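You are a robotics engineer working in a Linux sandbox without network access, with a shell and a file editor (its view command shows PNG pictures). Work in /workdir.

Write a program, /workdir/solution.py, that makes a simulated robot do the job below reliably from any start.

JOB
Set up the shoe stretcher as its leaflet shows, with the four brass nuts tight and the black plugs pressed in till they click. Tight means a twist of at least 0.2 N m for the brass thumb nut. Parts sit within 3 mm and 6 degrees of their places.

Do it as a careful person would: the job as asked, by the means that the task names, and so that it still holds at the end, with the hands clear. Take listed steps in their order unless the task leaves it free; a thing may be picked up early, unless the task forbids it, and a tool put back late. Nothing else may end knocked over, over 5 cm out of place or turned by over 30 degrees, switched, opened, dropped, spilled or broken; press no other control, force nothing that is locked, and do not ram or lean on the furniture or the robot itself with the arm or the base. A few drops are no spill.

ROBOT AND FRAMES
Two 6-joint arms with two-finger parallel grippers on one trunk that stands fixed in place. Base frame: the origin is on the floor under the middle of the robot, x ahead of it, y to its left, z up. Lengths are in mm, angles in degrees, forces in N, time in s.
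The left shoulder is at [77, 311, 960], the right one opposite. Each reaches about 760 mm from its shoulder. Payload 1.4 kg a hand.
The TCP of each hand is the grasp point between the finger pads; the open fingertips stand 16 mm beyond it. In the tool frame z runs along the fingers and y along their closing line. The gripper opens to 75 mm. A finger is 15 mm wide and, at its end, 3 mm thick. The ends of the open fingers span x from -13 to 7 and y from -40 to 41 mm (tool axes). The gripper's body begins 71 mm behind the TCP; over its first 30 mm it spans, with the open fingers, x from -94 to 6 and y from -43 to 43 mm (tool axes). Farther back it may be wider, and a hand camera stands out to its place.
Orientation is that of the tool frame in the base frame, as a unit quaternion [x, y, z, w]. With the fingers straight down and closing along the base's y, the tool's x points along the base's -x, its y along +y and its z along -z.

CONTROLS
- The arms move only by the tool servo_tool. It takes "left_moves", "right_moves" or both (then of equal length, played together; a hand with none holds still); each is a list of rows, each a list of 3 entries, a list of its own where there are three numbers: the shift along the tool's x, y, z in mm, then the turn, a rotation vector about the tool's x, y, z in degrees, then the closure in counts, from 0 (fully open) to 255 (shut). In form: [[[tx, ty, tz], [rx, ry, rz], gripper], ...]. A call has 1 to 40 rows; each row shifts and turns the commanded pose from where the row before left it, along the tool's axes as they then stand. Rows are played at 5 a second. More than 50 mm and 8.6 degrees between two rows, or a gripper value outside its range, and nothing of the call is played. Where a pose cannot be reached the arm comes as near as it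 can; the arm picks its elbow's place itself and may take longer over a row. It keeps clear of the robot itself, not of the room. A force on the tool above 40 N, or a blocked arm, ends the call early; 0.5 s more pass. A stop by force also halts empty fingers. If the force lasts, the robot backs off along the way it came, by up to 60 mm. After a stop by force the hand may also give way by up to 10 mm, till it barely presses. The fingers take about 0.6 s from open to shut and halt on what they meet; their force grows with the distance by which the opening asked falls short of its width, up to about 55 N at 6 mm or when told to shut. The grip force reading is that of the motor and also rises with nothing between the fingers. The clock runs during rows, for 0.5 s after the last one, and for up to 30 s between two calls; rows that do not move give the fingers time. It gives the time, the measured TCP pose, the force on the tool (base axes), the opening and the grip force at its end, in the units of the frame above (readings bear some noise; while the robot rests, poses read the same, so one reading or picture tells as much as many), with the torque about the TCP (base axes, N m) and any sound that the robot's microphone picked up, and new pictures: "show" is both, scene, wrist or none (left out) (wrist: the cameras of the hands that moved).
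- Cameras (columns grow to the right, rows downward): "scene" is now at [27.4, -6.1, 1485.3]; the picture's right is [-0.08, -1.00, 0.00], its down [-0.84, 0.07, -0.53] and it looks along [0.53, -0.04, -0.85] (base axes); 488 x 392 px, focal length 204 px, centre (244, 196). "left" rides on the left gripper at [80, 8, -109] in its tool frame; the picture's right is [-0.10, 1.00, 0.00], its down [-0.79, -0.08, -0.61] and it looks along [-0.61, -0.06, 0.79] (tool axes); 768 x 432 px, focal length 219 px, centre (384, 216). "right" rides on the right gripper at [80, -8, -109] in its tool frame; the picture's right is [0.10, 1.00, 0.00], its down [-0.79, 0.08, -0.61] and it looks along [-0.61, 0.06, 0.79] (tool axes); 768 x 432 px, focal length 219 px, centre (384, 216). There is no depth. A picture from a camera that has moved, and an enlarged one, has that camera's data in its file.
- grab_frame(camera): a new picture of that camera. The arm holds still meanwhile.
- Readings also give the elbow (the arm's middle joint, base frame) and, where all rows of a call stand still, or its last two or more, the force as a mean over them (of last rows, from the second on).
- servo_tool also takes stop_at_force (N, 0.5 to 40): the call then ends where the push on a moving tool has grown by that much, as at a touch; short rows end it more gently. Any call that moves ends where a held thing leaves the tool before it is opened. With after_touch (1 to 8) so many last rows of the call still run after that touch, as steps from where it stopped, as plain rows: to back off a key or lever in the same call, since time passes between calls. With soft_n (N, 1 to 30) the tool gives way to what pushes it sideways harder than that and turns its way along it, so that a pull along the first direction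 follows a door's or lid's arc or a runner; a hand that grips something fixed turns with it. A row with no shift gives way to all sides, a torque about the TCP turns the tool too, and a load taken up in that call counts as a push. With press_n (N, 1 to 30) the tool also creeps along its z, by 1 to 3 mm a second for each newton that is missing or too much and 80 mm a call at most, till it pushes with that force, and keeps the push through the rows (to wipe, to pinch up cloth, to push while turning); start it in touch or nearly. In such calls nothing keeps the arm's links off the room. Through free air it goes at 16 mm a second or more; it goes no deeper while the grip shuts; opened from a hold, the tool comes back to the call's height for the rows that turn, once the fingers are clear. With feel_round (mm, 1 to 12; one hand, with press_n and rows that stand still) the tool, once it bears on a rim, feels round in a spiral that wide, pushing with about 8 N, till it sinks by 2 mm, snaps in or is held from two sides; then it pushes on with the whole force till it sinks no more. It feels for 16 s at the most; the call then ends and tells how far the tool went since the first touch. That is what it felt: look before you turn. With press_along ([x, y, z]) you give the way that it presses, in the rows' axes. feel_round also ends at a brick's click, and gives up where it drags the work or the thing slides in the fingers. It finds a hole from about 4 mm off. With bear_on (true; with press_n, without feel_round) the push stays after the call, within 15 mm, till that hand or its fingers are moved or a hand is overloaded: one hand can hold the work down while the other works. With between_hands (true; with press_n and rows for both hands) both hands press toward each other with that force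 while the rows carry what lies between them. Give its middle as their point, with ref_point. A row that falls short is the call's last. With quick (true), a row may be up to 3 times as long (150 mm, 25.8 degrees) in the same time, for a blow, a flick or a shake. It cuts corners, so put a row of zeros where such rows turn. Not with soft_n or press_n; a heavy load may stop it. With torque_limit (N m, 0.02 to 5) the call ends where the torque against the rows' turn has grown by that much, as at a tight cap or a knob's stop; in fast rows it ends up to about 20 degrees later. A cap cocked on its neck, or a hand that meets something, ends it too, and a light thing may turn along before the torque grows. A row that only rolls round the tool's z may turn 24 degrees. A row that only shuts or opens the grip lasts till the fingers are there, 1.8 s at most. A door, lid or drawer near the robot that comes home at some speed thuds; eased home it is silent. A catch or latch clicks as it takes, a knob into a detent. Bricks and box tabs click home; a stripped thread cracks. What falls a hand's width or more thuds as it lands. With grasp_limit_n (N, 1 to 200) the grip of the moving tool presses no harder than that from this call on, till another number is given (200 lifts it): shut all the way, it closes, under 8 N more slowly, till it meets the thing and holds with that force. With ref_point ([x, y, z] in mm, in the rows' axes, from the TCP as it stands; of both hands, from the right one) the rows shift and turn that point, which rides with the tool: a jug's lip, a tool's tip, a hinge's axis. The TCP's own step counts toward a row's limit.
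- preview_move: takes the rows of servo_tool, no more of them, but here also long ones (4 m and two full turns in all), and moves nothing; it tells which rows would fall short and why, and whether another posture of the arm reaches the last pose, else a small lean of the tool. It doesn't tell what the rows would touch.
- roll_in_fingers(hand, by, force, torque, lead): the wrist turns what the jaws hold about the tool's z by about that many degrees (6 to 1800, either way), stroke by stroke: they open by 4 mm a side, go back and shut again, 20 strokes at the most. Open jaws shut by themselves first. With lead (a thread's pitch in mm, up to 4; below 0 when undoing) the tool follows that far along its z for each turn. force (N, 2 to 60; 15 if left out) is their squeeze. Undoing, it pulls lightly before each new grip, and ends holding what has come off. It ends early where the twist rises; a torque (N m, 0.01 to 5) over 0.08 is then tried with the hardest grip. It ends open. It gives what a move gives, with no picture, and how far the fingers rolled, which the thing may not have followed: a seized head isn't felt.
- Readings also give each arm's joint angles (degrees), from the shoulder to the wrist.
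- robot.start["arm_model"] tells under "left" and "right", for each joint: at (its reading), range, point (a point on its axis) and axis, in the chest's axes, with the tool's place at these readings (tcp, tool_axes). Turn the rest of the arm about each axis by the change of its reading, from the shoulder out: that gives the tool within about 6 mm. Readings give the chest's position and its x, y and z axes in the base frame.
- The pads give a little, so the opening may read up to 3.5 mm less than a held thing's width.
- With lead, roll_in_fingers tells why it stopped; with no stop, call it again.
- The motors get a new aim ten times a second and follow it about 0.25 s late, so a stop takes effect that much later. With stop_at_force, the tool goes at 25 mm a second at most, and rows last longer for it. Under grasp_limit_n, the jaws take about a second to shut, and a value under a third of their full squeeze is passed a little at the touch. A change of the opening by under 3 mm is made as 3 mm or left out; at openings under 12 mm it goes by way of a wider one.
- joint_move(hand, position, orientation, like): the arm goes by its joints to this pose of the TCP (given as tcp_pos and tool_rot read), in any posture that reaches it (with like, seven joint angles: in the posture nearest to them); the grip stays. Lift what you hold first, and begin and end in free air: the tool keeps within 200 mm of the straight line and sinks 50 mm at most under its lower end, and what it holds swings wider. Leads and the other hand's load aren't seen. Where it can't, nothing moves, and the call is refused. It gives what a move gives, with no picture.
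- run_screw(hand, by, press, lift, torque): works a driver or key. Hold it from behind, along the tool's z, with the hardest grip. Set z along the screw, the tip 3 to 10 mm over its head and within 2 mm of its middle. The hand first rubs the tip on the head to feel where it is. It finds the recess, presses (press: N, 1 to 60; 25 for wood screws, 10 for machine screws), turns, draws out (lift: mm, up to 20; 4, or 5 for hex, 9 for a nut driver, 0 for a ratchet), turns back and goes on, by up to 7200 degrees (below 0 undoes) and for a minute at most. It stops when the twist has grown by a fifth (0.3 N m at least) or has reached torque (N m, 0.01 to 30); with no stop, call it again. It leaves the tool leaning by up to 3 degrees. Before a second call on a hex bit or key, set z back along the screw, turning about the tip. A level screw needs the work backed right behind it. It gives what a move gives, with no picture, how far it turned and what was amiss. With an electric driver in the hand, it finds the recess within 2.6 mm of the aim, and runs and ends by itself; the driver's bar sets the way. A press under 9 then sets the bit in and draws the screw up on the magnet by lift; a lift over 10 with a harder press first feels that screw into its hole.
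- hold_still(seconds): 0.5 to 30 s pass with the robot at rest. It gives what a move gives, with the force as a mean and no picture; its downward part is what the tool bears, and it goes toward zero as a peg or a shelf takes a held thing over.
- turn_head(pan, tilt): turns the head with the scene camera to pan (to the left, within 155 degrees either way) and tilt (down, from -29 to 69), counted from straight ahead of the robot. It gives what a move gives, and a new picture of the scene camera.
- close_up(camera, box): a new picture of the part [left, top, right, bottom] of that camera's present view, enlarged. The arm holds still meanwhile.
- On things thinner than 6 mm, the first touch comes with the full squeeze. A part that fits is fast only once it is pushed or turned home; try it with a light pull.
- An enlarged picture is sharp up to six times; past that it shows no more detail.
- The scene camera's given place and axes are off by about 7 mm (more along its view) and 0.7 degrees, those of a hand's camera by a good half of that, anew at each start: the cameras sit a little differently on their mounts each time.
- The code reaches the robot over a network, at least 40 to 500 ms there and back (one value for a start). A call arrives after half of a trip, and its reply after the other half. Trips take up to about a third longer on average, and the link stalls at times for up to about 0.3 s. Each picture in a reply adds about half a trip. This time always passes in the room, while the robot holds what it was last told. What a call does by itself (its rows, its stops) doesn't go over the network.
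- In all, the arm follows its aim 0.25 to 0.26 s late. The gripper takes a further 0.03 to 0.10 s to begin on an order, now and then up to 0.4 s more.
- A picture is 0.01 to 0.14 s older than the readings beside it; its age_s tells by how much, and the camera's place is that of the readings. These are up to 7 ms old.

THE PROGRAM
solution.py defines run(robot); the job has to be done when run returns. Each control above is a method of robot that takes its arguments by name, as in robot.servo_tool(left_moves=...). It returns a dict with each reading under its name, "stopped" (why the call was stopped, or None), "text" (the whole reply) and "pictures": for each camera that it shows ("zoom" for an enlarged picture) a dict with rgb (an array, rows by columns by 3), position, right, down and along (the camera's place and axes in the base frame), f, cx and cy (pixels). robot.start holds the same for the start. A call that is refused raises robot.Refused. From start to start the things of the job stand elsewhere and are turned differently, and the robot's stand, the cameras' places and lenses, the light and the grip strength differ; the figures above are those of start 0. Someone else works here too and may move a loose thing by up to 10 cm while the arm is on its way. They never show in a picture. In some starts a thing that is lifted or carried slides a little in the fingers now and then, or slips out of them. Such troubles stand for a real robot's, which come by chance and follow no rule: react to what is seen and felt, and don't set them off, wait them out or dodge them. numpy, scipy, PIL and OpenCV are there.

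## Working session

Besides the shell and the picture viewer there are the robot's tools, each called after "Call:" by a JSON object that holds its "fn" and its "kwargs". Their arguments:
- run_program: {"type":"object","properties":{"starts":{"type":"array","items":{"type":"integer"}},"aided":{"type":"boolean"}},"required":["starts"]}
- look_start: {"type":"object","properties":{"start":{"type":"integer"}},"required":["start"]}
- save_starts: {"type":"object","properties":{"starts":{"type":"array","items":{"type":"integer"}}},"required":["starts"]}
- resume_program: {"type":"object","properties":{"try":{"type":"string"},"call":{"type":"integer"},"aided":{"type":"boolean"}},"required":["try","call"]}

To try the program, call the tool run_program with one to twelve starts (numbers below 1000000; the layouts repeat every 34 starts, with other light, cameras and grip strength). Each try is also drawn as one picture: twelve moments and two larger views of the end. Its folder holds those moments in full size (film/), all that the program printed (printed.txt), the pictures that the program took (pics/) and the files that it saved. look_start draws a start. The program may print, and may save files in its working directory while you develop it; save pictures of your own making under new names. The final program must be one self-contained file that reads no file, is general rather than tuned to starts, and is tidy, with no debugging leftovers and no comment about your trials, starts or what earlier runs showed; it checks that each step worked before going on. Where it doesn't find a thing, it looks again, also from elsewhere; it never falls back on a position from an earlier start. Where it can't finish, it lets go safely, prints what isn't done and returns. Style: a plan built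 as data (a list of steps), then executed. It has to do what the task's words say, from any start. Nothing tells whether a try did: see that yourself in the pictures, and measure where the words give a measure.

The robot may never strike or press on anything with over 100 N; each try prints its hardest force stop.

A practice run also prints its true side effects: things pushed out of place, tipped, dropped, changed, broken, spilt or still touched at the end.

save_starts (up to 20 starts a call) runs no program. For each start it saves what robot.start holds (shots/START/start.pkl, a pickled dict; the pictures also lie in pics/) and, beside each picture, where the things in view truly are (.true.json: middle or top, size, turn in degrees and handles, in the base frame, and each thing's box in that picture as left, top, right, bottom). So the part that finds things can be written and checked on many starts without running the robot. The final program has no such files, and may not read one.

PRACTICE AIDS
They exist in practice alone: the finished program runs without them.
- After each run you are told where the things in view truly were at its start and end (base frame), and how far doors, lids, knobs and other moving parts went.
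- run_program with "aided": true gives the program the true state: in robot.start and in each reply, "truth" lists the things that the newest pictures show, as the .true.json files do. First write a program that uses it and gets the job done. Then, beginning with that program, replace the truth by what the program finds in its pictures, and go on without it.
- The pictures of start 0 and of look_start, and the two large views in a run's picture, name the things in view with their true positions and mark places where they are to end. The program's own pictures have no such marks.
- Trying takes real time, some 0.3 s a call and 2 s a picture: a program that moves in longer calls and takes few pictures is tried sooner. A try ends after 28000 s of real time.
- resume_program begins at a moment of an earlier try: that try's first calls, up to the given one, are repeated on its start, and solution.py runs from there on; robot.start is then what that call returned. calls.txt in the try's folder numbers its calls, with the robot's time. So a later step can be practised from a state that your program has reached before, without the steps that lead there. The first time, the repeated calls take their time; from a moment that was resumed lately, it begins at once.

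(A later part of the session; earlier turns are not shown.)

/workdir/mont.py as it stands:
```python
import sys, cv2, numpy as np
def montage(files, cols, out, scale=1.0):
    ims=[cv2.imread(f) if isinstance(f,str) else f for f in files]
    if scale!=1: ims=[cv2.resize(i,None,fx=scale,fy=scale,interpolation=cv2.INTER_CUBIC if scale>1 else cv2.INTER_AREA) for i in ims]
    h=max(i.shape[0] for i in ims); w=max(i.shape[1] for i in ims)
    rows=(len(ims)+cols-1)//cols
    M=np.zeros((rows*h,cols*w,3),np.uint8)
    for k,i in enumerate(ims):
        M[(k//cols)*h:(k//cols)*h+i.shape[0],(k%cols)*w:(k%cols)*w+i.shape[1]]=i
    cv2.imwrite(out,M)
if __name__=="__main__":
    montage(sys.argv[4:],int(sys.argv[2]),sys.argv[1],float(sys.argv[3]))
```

```bash
cd /workdir; for s in 0 4 9 10; do echo "#### $s"; cat runs/054_start$s/printed.txt; grep -v "plate\|sink\|gripped\|touched" runs/054_start$s/notes.txt | cut -c1-190 | head -70; done
```

```text
#### 0
47 ===== right inner toe
47 route right inner toe right 5.09 None True
50 rival 0.99 0.67
50 loose right inner toe 0.99 1.00 4.04 0.00 [-0.5  0.2 -0. ]
50 route right inner toe right 5.11 None True
56 tip off 12.02 [ 0.1  0.9 -0.5] 3.00 1.00 [0.2 0.8 0.6]
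64 round [(1.84, 88, array([-6.5, -3. , -5.4]))]
65 loose right inner toe 0.99 0.99 4.45 87.56 [-0.6  0.3  0.2]
65 TUMBLED right inner toe 87.56
65 route right inner toe left -4.39 None False
68 loose right inner toe 1.00 1.00 3.23 87.56 [-2.5 -1.2  0.2]
68 route right inner toe left -4.39 None False
73 tip off 4.37 [0.1 0.8 0.6] 3.00 0.00 [ 0.2 -0.6  0.8]
79 round [(1.85, 180, array([ -9.6,  -3.8, -10.8]))]
80 rival 0.92 0.53
80 loose right inner toe 0.92 1.00 4.57 180.00 [-0.   0.4 -0.1]
80 TUMBLED right inner toe 180.00
80 route right inner toe left 3.92 None False
83 rival 1.00 0.51
83 loose right inner toe 1.00 1.00 1.87 180.00 [ 3.3  1.7 -0.4]
85 rival 0.97 0.57
85 loose right inner toe 0.97 0.91 4.81 180.00 [ 0.8 -0.3  0.2]
85 route right inner toe left 3.92 None False
91 held right inner toe 0.91 0.91 [ 1.   0.2 -0.1  0.2 -0.2 -0.4]
91 held right inner toe 0.91 0.91 [ 1.2  0.1 -0.4  0.4 -0.1 -0.3]
91 set down inf inf [-144.  198.    0.]
91 tip off 13.12 [-0.9 -0.1 -0.4] 3.00 0.00 [-0.9 -0.1  0.5]
97 round [(1.94, 0, array([ 13.3,  33.7, -62.1])), (0.8, 180, array([  6.6,  17.2, -39.6]))]
98 rival 0.96 0.70
98 loose right inner toe 0.96 1.00 4.95 0.00 [ 0.1  0.1 -0. ]
98 TURNED right inner toe 0.00
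100 rival 0.95 0.64
100 loose right inner toe 0.95 1.00 4.94 0.00 [ 0.1  0.4 -0. ]
100 END right inner toe 0.00
100 ===== instep block
100 route instep block left 1.21 None True
103 rival 1.00 0.55
103 loose instep block 1.00 1.00 6.44 0.00 [ 0.6  0.1 -0.5]
103 route instep block left 1.21 None True
110 tip off 8.21 [ 1.  -0.  -0.2] 3.00 0.00 [-0.7 -0.   0.7]
116 round [(1.71, 180, array([-12.5, -31.4, -23.5])), (0.84, 89, array([ -1.7, 103.6,  -1.3])), (0.67, 0, array([ 32.4, 123. , -23.5]))]
117 rival 0.74 0.38
117 loose instep block 0.74 1.00 5.22 180.00 [-1.  -0.3 -0.3]
117 TUMBLED instep block 180.00
117 route instep block left 6.89 None False
120 rival 0.89 0.38
120 loose instep block 0.89 1.00 5.78 180.00 [2.  0.4 0.2]
120 route instep block left 6.41 None False
127 held instep block 0.90 1.00 [ 0.2  0.   0.1 -0.2  0.3  0.1]
127 held instep block 0.90 1.00 [ 0.2  0.   0.1 -0.2  0.3  0.1]
127 set down inf inf [ 76. 386.   0.]
127 tip off 17.35 [0.2 0.  1. ] 3.00 2.00 [0.6 0.  0.8]
133 round [(1.88, 180, array([ 3. ,  0.1, -0.9])), (0.87, 89, array([  4.1, -17.7,  21.4])), (0.77, 91, array([-22.5,  78. ,  18. ]))]
134 rival 1.00 0.78
134 loose instep block 1.00 1.00 7.13 180.00 [-0.6  0.4  0.1]
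134 TURNED instep block 180.00
134 route instep block left 1.96 None False
137 rival 0.94 0.46
137 loose instep block 0.94 1.00 6.03 180.00 [0.1 0.6 0.1]
137 route instep block left 1.96 None False
143 held instep block 0.88 0.88 [ 0.2  0.2  0.2  0.3 -0.1  0.2]
143 held instep block 0.89 0.89 [ 0.2  0.3  0.1  0.5 -0.1  0.3]
143 set down inf inf [ 76. 386.   0.]
143 tip off 18.23 [-0.9 -0.3  0.1] 3.00 1.33 [-0.7 -0.3  0.7]
149 round [(1.82, 89, array([ 6.5, -5. , -0.9])), (0.92, 91, array([ 12. , 110.7,  -4.4]))]
150 loose instep block 0.92 1.00 5.36 89.38 [-0.5 -0.2 -0. ]
150 TURNED instep block 89.38
150 route instep block left -3.82 None False
153 loose instep block 0.99 1.00 6.14 89.38 [-0.7  0.  -0. ]
153 route instep block left -3.82 None False
#### 4
51 ===== left outer toe
51 route left outer toe left 1.27 None True
55 rival 1.00 0.32
55 loose left outer toe 1.00 1.00 4.43 0.00 [-1.3  0.6 -0.1]
55 route left outer toe left 1.27 None True
60 tip off 13.15 [-0.2 -0.8 -0.5] 6.86 1.00 [ 0.2 -0.8  0.5]
66 round [(1.76, 0, array([  2.1,  10.2, -11.7])), (0.45, 91, array([-80.4,  18. ,  10.4]))]
67 rival 0.87 0.26
67 loose left outer toe 0.87 1.00 4.52 0.00 [-0.4  0.3 -0.3]
67 TUMBLED left outer toe 0.00
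67 route left outer toe left 1.27 None True
70 rival 0.98 0.37
70 loose left outer toe 0.98 0.88 4.36 0.00 [ 0.1  0.3 -0.3]
70 route left outer toe left 1.27 None True
75 tip off 13.15 [-0.2 -0.8 -0.5] 6.87 1.00 [ 0.2 -0.8  0.5]
81 round [(1.77, 0, array([  4.3,  14. , -12.1])), (0.76, 0, array([ -18. , -104. ,   27.2]))]
82 rival 0.99 0.39
82 loose left outer toe 0.99 0.95 4.81 0.00 [ 0.9  2.3 -0.1]
82 TUMBLED left outer toe 0.00
82 route left outer toe left 1.27 None True
85 rival 0.98 0.36
85 loose left outer toe 0.98 0.88 4.36 0.00 [-2.1 -1.5 -0. ]
85 route left outer toe left 1.27 None True
90 tip off 13.18 [-0.2 -0.8 -0.5] 7.11 1.00 [ 0.2 -0.8  0.5]
96 round [(1.83, 0, array([  2.9,  12.6, -12.5])), (0.6, 0, array([-34.2,   8.1,  13.2]))]
97 rival 0.91 0.34
97 loose left outer toe 0.91 0.93 4.63 0.00 [-0.8 -0.3 -0.1]
97 TUMBLED left outer toe 0.00
99 rival 0.98 0.26
99 loose left outer toe 0.98 0.91 4.74 0.00 [ 0.4  0.1 -0.1]
99 END left outer toe 0.00
99 ===== nut
99 route nut left 0.40 None True
102 rival 1.00 0.68
102 loose nut 1.00 1.00 7.61 0.00 [ 0.6 -1.1  0. ]
102 route nut left 0.40 None True
110 tip off 11.21 [-1.   0.2 -0.2] 3.94 1.00 [0.8 0.2 0.6]
116 round [(1.68, 90, array([-4.4,  0.5,  0.6]))]
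117 loose nut 0.98 0.98 6.22 89.67 [-0.1 -0.1  0.3]
117 TUMBLED nut 89.67
117 route nut left -5.99 None False
120 loose nut 1.00 1.00 7.38 89.67 [ 0.6 -0.7  0.4]
120 route nut left -5.99 None False
126 tip off 3.35 [ 0.8 -0.   0.6] 3.00 0.00 [0.7 0.  0.7]
132 round [(1.75, 0, array([-1.3, 14.5, -7.3]))]
133 rival 0.99 0.81
133 loose nut 0.99 0.94 7.41 0.00 [ 0.3  0.3 -0. ]
133 TUMBLED nut 0.00
133 route nut left 0.40 None True
136 rival 0.89 0.84
136 loose nut 0.89 1.00 6.76 0.00 [1.  0.8 0. ]
138 rival 0.97 0.71
138 loose nut 0.97 1.00 7.23 0.00 [-0.9  0.4 -0. ]
138 route nut left 0.40 None True
141 rival 0.83 0.79
141 loose nut 0.93 1.00 9.07 180.00 [ 1.1 -1.6  0. ]
143 rival 0.80 0.74
143 loose nut 0.80 0.75 7.95 180.00 [ 0.5  1.1 -0. ]
143 route nut left -7.23 None False
146 rival 0.91 0.61
146 loose nut 0.91 1.00 8.68 180.00 [-0.6  0.4 -0. ]
146 route nut left -7.23 None False
147 TROUBLE the place is out of reach
163 ===== heel block
163 route heel block left 0.65 None True
166 rival 1.00 0.66
166 loose heel block 1.00 1.00 6.13 0.00 [-1.6  0.9  0. ]
166 route heel block left 0.65 None True
171 tip off 9.74 [ 1.  -0.1  0.1] 3.00 0.79 [-0.7 -0.1  0.7]
177 round [(1.85, 91, array([-2.7, -8. , -3.6])), (0.88, 91, array([97. , 14.7, -3.6]))]
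#### 9
47 ===== left outer toe
47 route left outer toe left 1.51 None True
51 rival 0.99 0.33
51 loose left outer toe 0.99 1.00 4.28 0.00 [-1.9  3.5  0.1]
51 route left outer toe left 1.51 None True
56 tip off 13.92 [-0.   0.9 -0.4] 8.10 1.00 [0.2 0.9 0.4]
63 round [(1.9, 0, array([ 19.3,  -8.9, -13.4])), (0.99, 180, array([  5.9, -22.1,   7.9])), (0.58, 87, array([-22.8, -87.9,  -5.6]))]
64 rival 0.95 0.30
64 loose left outer toe 0.95 1.00 4.90 0.00 [-0.1  0.3  0.1]
64 TUMBLED left outer toe 0.00
64 route left outer toe left 7.58 None False
67 rival 0.83 0.17
67 loose left outer toe 0.83 1.00 4.21 0.00 [ 0.8 -0.7 -0.4]
67 route left outer toe left 7.58 None False
72 tip off 12.44 [-0.2 -0.8 -0.5] 3.00 1.00 [-0.2  0.7  0.7]
79 round [(1.9, 0, array([  9.7,  -1.7, -16.2])), (0.64, 91, array([  2.2, -29.4,   9.2]))]
80 rival 0.94 0.29
80 loose left outer toe 0.94 1.00 4.85 0.00 [-0.3  0.2  0.1]
80 TUMBLED left outer toe 0.00
80 route left outer toe left 7.80 None False
84 rival 0.87 0.39
84 loose left outer toe 0.87 0.90 4.16 0.00 [0.1 0.1 0. ]
84 route left outer toe left 7.80 None False
89 tip off 11.61 [ 0.1  0.9 -0.5] 3.00 1.00 [0.  0.8 0.6]
90    ! servo_tool stopped in row 6 (left hand): the held thing left the tool; the commanded pose is now the measured one
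92 TROUBLE stopped in row 6 (left hand): the held thing left the tool; the commanded pose is now the measured one
104 ===== nut
104 route nut left 0.66 None True
107 rival 1.00 0.66
107 loose nut 1.00 1.00 7.31 0.00 [ 1.2 -1.7  0. ]
107 route nut left 0.66 None True
113 tip off 10.95 [-1.   0.2 -0.2] 4.67 1.00 [0.8 0.2 0.6]
119 round [(1.77, 90, array([0.4, 4.1, 0.5]))]
120 loose nut 1.00 1.00 5.26 89.67 [ 0.1 -0.   0.2]
120 TUMBLED nut 89.67
120 route nut left -6.22 None False
123 loose nut 0.99 1.00 7.50 89.67 [-1.3  1.5 -0.1]
123 route nut left -6.28 None False
133 tip off 2.45 [0.9 0.1 0.5] 3.00 0.00 [ 0.3 -0.1  0.9]
139 round [(1.62, 0, array([ 0.4, 11.6, -5.1]))]
140 rival 1.00 0.82
140 loose nut 1.00 1.00 7.51 0.00 [0.1 0.3 0. ]
140 TUMBLED nut 0.00
140 route nut left 0.66 None True
143 rival 0.85 0.81
143 loose nut 0.85 0.29 6.23 0.00 [-0.8  0.5  0. ]
145 rival 0.91 0.70
145 loose nut 0.91 0.75 6.93 0.00 [2.  0.3 0. ]
145 route nut left 0.66 None True
148 rival 0.82 0.82
148 loose nut 0.92 0.89 8.12 180.00 [ 0.4  0.1 -0. ]
150 rival 0.81 0.75
150 loose nut 0.91 0.62 6.93 0.00 [-2.   0.6 -0. ]
150 route nut left 0.66 None True
153 rival 0.87 0.82
153 loose nut 0.87 0.37 6.37 0.00 [-0.6 -0.6 -0. ]
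155 rival 0.92 0.82
155 loose nut 0.92 0.63 7.00 0.00 [0.9 0.1 0. ]
155 route nut left 0.66 None True
158 rival 0.87 0.83
158 loose nut 0.87 0.38 6.37 0.00 [-0.5  0.4  0. ]
160 rival 0.78 0.69
160 loose nut 0.78 1.00 5.94 0.00 [ 1.1 -0.9 -0. ]
160 route nut left 0.66 None True
163 rival 0.88 0.81
163 loose nut 0.88 0.45 6.49 0.00 [-1.9 -0.   0. ]
165 rival 0.80 0.71
165 loose nut 0.80 1.00 6.10 0.00 [ 1.4  0.2 -0. ]
165 route nut left 0.66 None True
168 rival 0.88 0.81
#### 10
47 ===== left outer toe
47 route left outer toe left 0.72 None True
51 rival 1.00 0.30
51 loose left outer toe 1.00 1.00 4.40 0.00 [-0.7  3.7  0. ]
51 route left outer toe left 0.72 None True
56 tip off 12.73 [0.9 0.4 0.3] 3.00 0.00 [-0.8  0.4  0.4]
62 round [(1.9, 180, array([ 11.1,  34.5, -45.3])), (0.64, 0, array([ 27. , -74.5, -17.1]))]
63 rival 0.98 0.29
63 loose left outer toe 0.98 1.00 4.92 180.00 [-0.3 -0.1 -0. ]
63 TUMBLED left outer toe 180.00
63 route left outer toe left 3.97 None False
66 rival 1.00 0.30
66 loose left outer toe 1.00 1.00 1.99 180.00 [ 1.8 -0.3 -0.1]
68 rival 1.00 0.32
68 loose left outer toe 1.00 1.00 4.91 180.00 [-0.9 -0.8 -0.3]
68 route left outer toe left 3.97 None False
74 held left outer toe 0.79 0.79 [ 0.9  0.6 -0.6 -0.6 -0.4 -1. ]
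74 held left outer toe 0.78 0.78 [ 1.1  0.8 -1.  -0.8 -0.3 -1.1]
74 set down inf inf [ 34. 246.  20.]
74 tip off 13.62 [ 0.9 -0.1 -0.4] 3.00 0.00 [-0.9 -0.1  0.5]
80 round [(1.71, 91, array([ 19.8, -32.2, -51.5]))]
81 loose left outer toe 1.00 1.00 4.21 90.81 [ 0.6 -0.2 -0.1]
81 TURNED left outer toe 90.81
81 route left outer toe left -4.22 None False
84 loose left outer toe 0.99 0.99 3.76 90.81 [ 2.   0.9 -0.2]
84 route left outer toe left -4.22 None False
92 held left outer toe 0.99 0.99 [ 2.8  0.6  0.5  0.9 -3.2 -1.1]
92 held left outer toe 0.97 0.97 [ 2.9  0.3  1.1 -0.3 -3.6 -1. ]
92 set down inf inf [ 34. 246.  20.]
92 tip off 5.34 [ 0.1  0.7 -0.7] 3.00 0.00 [ 0.1 -0.7  0.7]
98 round [(1.99, 0, array([ -1.4,  -5.7, -11.3])), (0.88, 0, array([-15.1,  -6. ,   8.7]))]
99 rival 0.99 0.31
99 loose left outer toe 0.99 1.00 5.11 0.00 [-0.3 -0.1 -0. ]
99 TURNED left outer toe 0.00
101 rival 0.94 0.33
101 loose left outer toe 0.94 1.00 4.99 0.00 [0.8 0.4 0.3]
101 END left outer toe 0.00
101 ===== nut
101 route nut left 0.40 None True
104 rival 0.99 0.68
104 loose nut 0.99 1.00 7.50 0.00 [-0.8 -2.2 -0. ]
104 route nut left 0.40 None True
110 tip off 11.21 [-1.   0.2 -0.2] 5.49 1.00 [0.8 0.2 0.6]
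116 round [(1.71, 90, array([-6.1, -1.4, -1.2]))]
117 loose nut 0.96 0.96 6.23 89.67 [-0.4  0.1  0. ]
117 TUMBLED nut 89.67
117 route nut left -5.66 None False
120 loose nut 1.00 1.00 7.23 89.67 [0.7 2.4 0.2]
120 route nut left -5.66 None False
126 tip off 3.62 [ 0.9 -0.1  0.4] 3.19 0.00 [0.7 0.1 0.7]
132 round []
132 TROUBLE the nut is not where it was
143 ===== heel block
143 route heel block left 0.50 None True
146 rival 0.99 0.64
146 loose heel block 0.99 1.00 6.09 0.00 [-0.7  2.2 -0.1]
146 route heel block left 0.65 None True
153 tip off 10.08 [ 1.  -0.2  0.2] 3.00 0.67 [-0.7 -0.2  0.7]
160 round [(1.83, 91, array([11.9,  7.7, -4.9])), (0.7, 89, array([109.1,  85.9,   5.1])), (0.68, 89, array([63.3, 79.6, -4.9]))]
161 loose heel block 1.00 1.00 3.83 91.00 [ 0.5 -0.4 -0. ]
161 TUMBLED heel block 91.00
161 route heel block left -5.89 None False
164 loose heel block 1.00 1.00 4.20 91.00 [-2.  -2.1  0.2]
164 route heel block left -5.89 None False
170 TROUBLE the heel block was missed
181 ===== wedge
181 route wedge left 1.99 None True
184 loose wedge 0.90 1.00 6.16 0.00 [-2.2  4.7 -0.2]
184 route wedge left 1.74 None True
190 tip off 2.25 [ 0.2 -0.9 -0.3] 3.00 0.00 [-0.4  0.2  0.9]
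```

```bash
cd /workdir; f(){ grep -v "plate\|sink\|touched" runs/054_start$1/notes.txt | awk -v a=$2 '$1>=a' | cut -c1-170 | grep -v "route\|rival" | head -$3; }; echo "## 0"; f 0 154 75; echo "## 4"; f 4 177 25; echo "## 9"; f 9 169 40; echo "## 10"; f 10 165 20
```

```text
## 0
157 gripped 46.60 59.19
159 held instep block 0.97 1.00 [-0.1  2.2 -0.5  1.9 -0.7 -1.1]
159 held instep block 0.97 1.00 [ 0.1  2.5 -0.6  2.3 -0.8 -1.2]
159 set down inf inf [ 76. 386.   0.]
159 tip off 5.62 [-0.8 -0.1 -0.5] 3.00 0.00 [0.8 0.  0.5]
165 round [(1.97, 0, array([-16.7,  -3.9, -24.1])), (0.89, 91, array([-31.4, 111.1,  -5.3])), (0.87, 91, array([-44.9,   3. ,  -5.2]))]
166 loose instep block 0.84 1.00 5.86 0.00 [-0.4  0.3  0.1]
166 TURNED instep block 0.00
168 loose instep block 0.86 1.00 5.84 0.00 [ 0.7 -0.4  0.1]
168 END instep block 0.00
168 ===== wedge
171 loose wedge 0.97 1.00 6.62 0.00 [-0.7  0.8 -0.1]
186 gripped 42.10 43.20
187 tip off 4.05 [ 0.   1.  -0.3] 3.00 0.00 [-0.5 -0.   0.9]
194 round [(1.44, 94, array([ 1.7,  2.6, -6.4])), (1.14, 91, array([59.8, 67.1,  4.5])), (1.1, 93, array([ 69.5, -19.1,   5. ]))]
195 loose wedge 0.76 0.76 3.79 94.07 [-2.2 -2.7 -0. ]
195 TUMBLED wedge 94.07
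198 loose wedge 0.71 0.71 3.44 94.07 [ 0.   2.5 -1. ]
201 loose wedge 0.91 0.91 4.53 94.07 [ 1.2 -0.8  0.1]
206 gripped 43.40 46.30
208 held wedge 0.83 0.83 [ 2.2 -0.3  0.6  0.1  3.6 -0.6]
208 held wedge 0.96 0.96 [ 2.  -0.3  0.8 -0.4  3.7 -1. ]
208 set down inf inf [  90. -354.    0.]
208 tip off 4.53 [ 0.1  0.3 -0.9] 3.00 0.00 [ 0.8 -0.   0.6]
214 round [(1.92, 0, array([-5. , -2. , -1.7])), (1.11, 91, array([  50.7, -119.4,   24.7])), (0.96, 0, array([-64.2, -91.3,  -1.7]))]
215 loose wedge 0.97 1.00 6.20 0.00 [-0.9  0.2  0.2]
215 TURNED wedge 0.00
217 loose wedge 0.97 1.00 6.20 0.00 [1.  1.9 0. ]
217 END wedge 0.00
217 ===== nut
220 loose nut 1.00 1.00 7.30 0.00 [2.1 0.4 0. ]
227 gripped 25.60 27.00
228 tip off 12.36 [-1.   0.2 -0.2] 3.52 1.00 [0.8 0.2 0.6]
235 round []
235 TROUBLE the nut is not where it was
272 ===== heel riser
275 loose heel riser 0.95 1.00 5.92 0.00 [0.5 0.3 0.4]
283 gripped 56.90 58.00
284 tip off 5.67 [ 1.  -0.  -0.1] 3.00 0.00 [-0.7 -0.   0.7]
290 round [(1.78, 91, array([ 2.3, -0.4,  0.4]))]
291 loose heel riser 1.00 1.00 2.88 91.00 [ 0.1 -0.4 -0.1]
291 TUMBLED heel riser 91.00
294 loose heel riser 0.55 0.55 1.84 91.00 [-1.6 -2.5  0.1]
296 loose heel riser 0.64 0.64 2.21 91.00 [0.5 1.6 0. ]
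297 round [(1.44, 91, array([-1.5, -1.8,  1.5]))]
298 loose heel riser 0.61 0.61 2.09 91.00 [ 3.1  2.  -0.2]
302 gripped 48.10 58.41
303    ! servo_tool stopped in row 4 (left hand): the held thing left the tool; the commanded pose is now the measured one
305 TROUBLE stopped in row 4 (left hand): the held thing left the tool; the commanded pose is now the measured one
## 4
177 round [(1.85, 91, array([-2.7, -8. , -3.6])), (0.88, 91, array([97. , 14.7, -3.6]))]
178 loose heel block 1.00 1.00 3.59 91.00 [-0.1  0.4 -0.2]
178 TUMBLED heel block 91.00
181 loose heel block 0.97 0.97 3.46 91.00 [-1.4 -0.7  0.2]
185 gripped 0.00 58.69
187 TROUBLE the heel block was missed
202 ===== wedge
205 loose wedge 0.78 1.00 4.91 0.00 [-3.9  3.7  0.1]
209 gripped 25.40 27.20
210 tip off 2.46 [ 0.9 -0.  -0.5] 3.00 0.00 [-0.4 -0.   0.9]
216 round [(1.15, 91, array([-83.7, -19.1,  16.2])), (1.06, 91, array([  1.9, -11.5,  -2.4])), (0.89, 93, array([85.9, 65.2, 15.7]))]
217 loose wedge 0.60 0.60 2.46 91.00 [ 0.  -0.9  0.7]
217 TUMBLED wedge 91.00
220 loose wedge 0.09 0.00 0.39 91.00 [ 0.  -0.2  3.4]
222 loose wedge 0.20 0.20 0.72 91.00 [-0.9 -1.1 -1.7]
223 round [(1.2, 91, array([ 84.8,   8.5, -17.3])), (0.97, 93, array([-67.1,  -0.9, -16.7])), (0.88, 93, array([-13.6,   0.5, -16.7]))]
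224 loose wedge 0.90 0.90 3.59 91.00 [ 0.8  0.4 -0.2]
227 loose wedge 1.00 1.00 2.12 91.00 [-2.3 -0.6 -0.4]
231 gripped 25.70 27.64
233 held wedge 0.67 0.25 [ 0.2 -0.2 -1.5 -1.1  0.6  2.8]
233 held wedge 0.66 0.25 [ 0.3 -0.3 -1.7 -1.2  0.5  2.9]
233 set down inf inf [  38. -354.    0.]
233 tip off 2.85 [0.2 0.  1. ] 3.00 0.00 [-0.4  0.   0.9]
239 round [(1.85, 0, array([-0.5,  1. , -4.1])), (1.21, 91, array([ 79.6, 105.1,   4.9])), (0.93, 93, array([101. , 117.6,   5.4]))]
240 loose wedge 0.86 1.00 5.92 0.00 [ 0.2 -0.2 -0.2]
## 9
170 loose nut 0.87 0.60 6.58 0.00 [ 0.4 -0.5 -0. ]
173 loose nut 0.94 0.95 8.09 180.00 [1.6 0.1 0. ]
175 loose nut 0.85 0.94 8.32 180.00 [0.4 0.4 0. ]
178 loose nut 0.94 0.94 8.97 180.00 [-0.3 -0.7  0. ]
179 TROUBLE the place is out of reach
191 ===== heel block
194 loose heel block 0.98 1.00 6.00 0.00 [-1.1  0.4 -0.2]
200 gripped 56.60 58.00
201 tip off 7.99 [ 1.  -0.1  0.2] 3.00 0.62 [-0.7 -0.1  0.7]
208 round [(1.81, 91, array([-1.2, -8.6, -3.3])), (0.71, 89, array([ 87.8, -91.9,   8.2])), (0.39, 89, array([125.1, -22. ,  -3.4]))]
209 loose heel block 1.00 1.00 3.59 91.00 [-0.5  0.2 -0.1]
209 TUMBLED heel block 91.00
212 loose heel block 0.95 0.95 3.94 91.00 [0.4 0.1 0.1]
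218 gripped 0.00 58.69
220 TROUBLE the heel block was missed
231 ===== wedge
234 loose wedge 0.74 0.28 4.99 0.00 [-1.4 -0.7  1.8]
236 loose wedge 0.85 0.50 5.44 0.00 [-2.5 -0.2  2.2]
240 gripped 42.10 43.20
241 tip off 2.46 [ 0.  -0.7 -0.7] 3.00 0.00 [ 0.7 -0.   0.8]
247 round [(1.43, 94, array([-89.2, -56.5,  -8.3])), (1.18, 91, array([ 41.3, -56.2,  19.8])), (1.11, 93, array([ 86.1, -54.3,  21.5]))]
248 loose wedge 0.60 0.60 2.68 94.07 [-1.  -2.6  0.5]
248 TROUBLE the wedge is not where it was
## 10
168 gripped 0.00 58.69
170 TROUBLE the heel block was missed
181 ===== wedge
184 loose wedge 0.90 1.00 6.16 0.00 [-2.2  4.7 -0.2]
189 gripped 42.10 43.20
190 tip off 2.25 [ 0.2 -0.9 -0.3] 3.00 0.00 [-0.4  0.2  0.9]
197 round [(0.97, 91, array([-40.8,  70.7,  25.9])), (0.86, 94, array([122.2, -79.6,  -2.3])), (0.78, 93, array([3.9, 7.3, 9.1]))]
198 loose wedge 0.43 0.43 1.75 91.00 [-1.9  0.   0.6]
198 TROUBLE the wedge is not where it was
```

```bash
cd /workdir; grep -n "" runs/054_start10/notes.txt | sed -n '/ 164 loose\|:164 loose/,/:170 /p' | cut -c1-150; ls runs/054_start10/ov | tr '\n' ' '; python3 mont.py v/m.png 3 0.62 runs/054_start10/ov/0164.jpg runs/054_start0/ov/0194.jpg runs/054_start0/ov/0198.jpg runs/054_start4/ov/0216.jpg runs/054_start9/ov/0247.jpg runs/054_start10/ov/0197.jpg runs/054_start9/ov/0143.jpg runs/054_start9/ov/0148.jpg runs/054_start0/ov/0294.jpg
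```

```text
101:164 loose heel block 1.00 1.00 4.20 91.00 [-2.  -2.1  0.2]
102:164 route heel block left -5.89 None False
103:166 sink [ 1.6  0.2 -0.7] [0. 0. 0.]
104:167 sink [-1.4 -0.5 -1. ] [ 0.5  0.7 -0.4]
105:168 gripped 0.00 58.69
106:170 TROUBLE the heel block was missed
0015.jpg 0017.jpg 0019.jpg 0021.jpg 0023.jpg 0025.jpg 0027.jpg 0029.jpg 0033.jpg 0035.jpg 0037.jpg 0039.jpg 0041.jpg 0043.jpg 0045.jpg 0047.jpg 0051.jpg 0062.jpg 0063.jpg 0066.jpg 0068.jpg 0074.jpg 0080.jpg 0081.jpg 0084.jpg 0092.jpg 0098.jpg 0099.jpg 0101.jpg 0104.jpg 0116.jpg 0117.jpg 0120.jpg 0146.jpg 0160.jpg 0161.jpg 0164.jpg 0184.jpg 0197.jpg 0198.jpg 0211.jpg 
```

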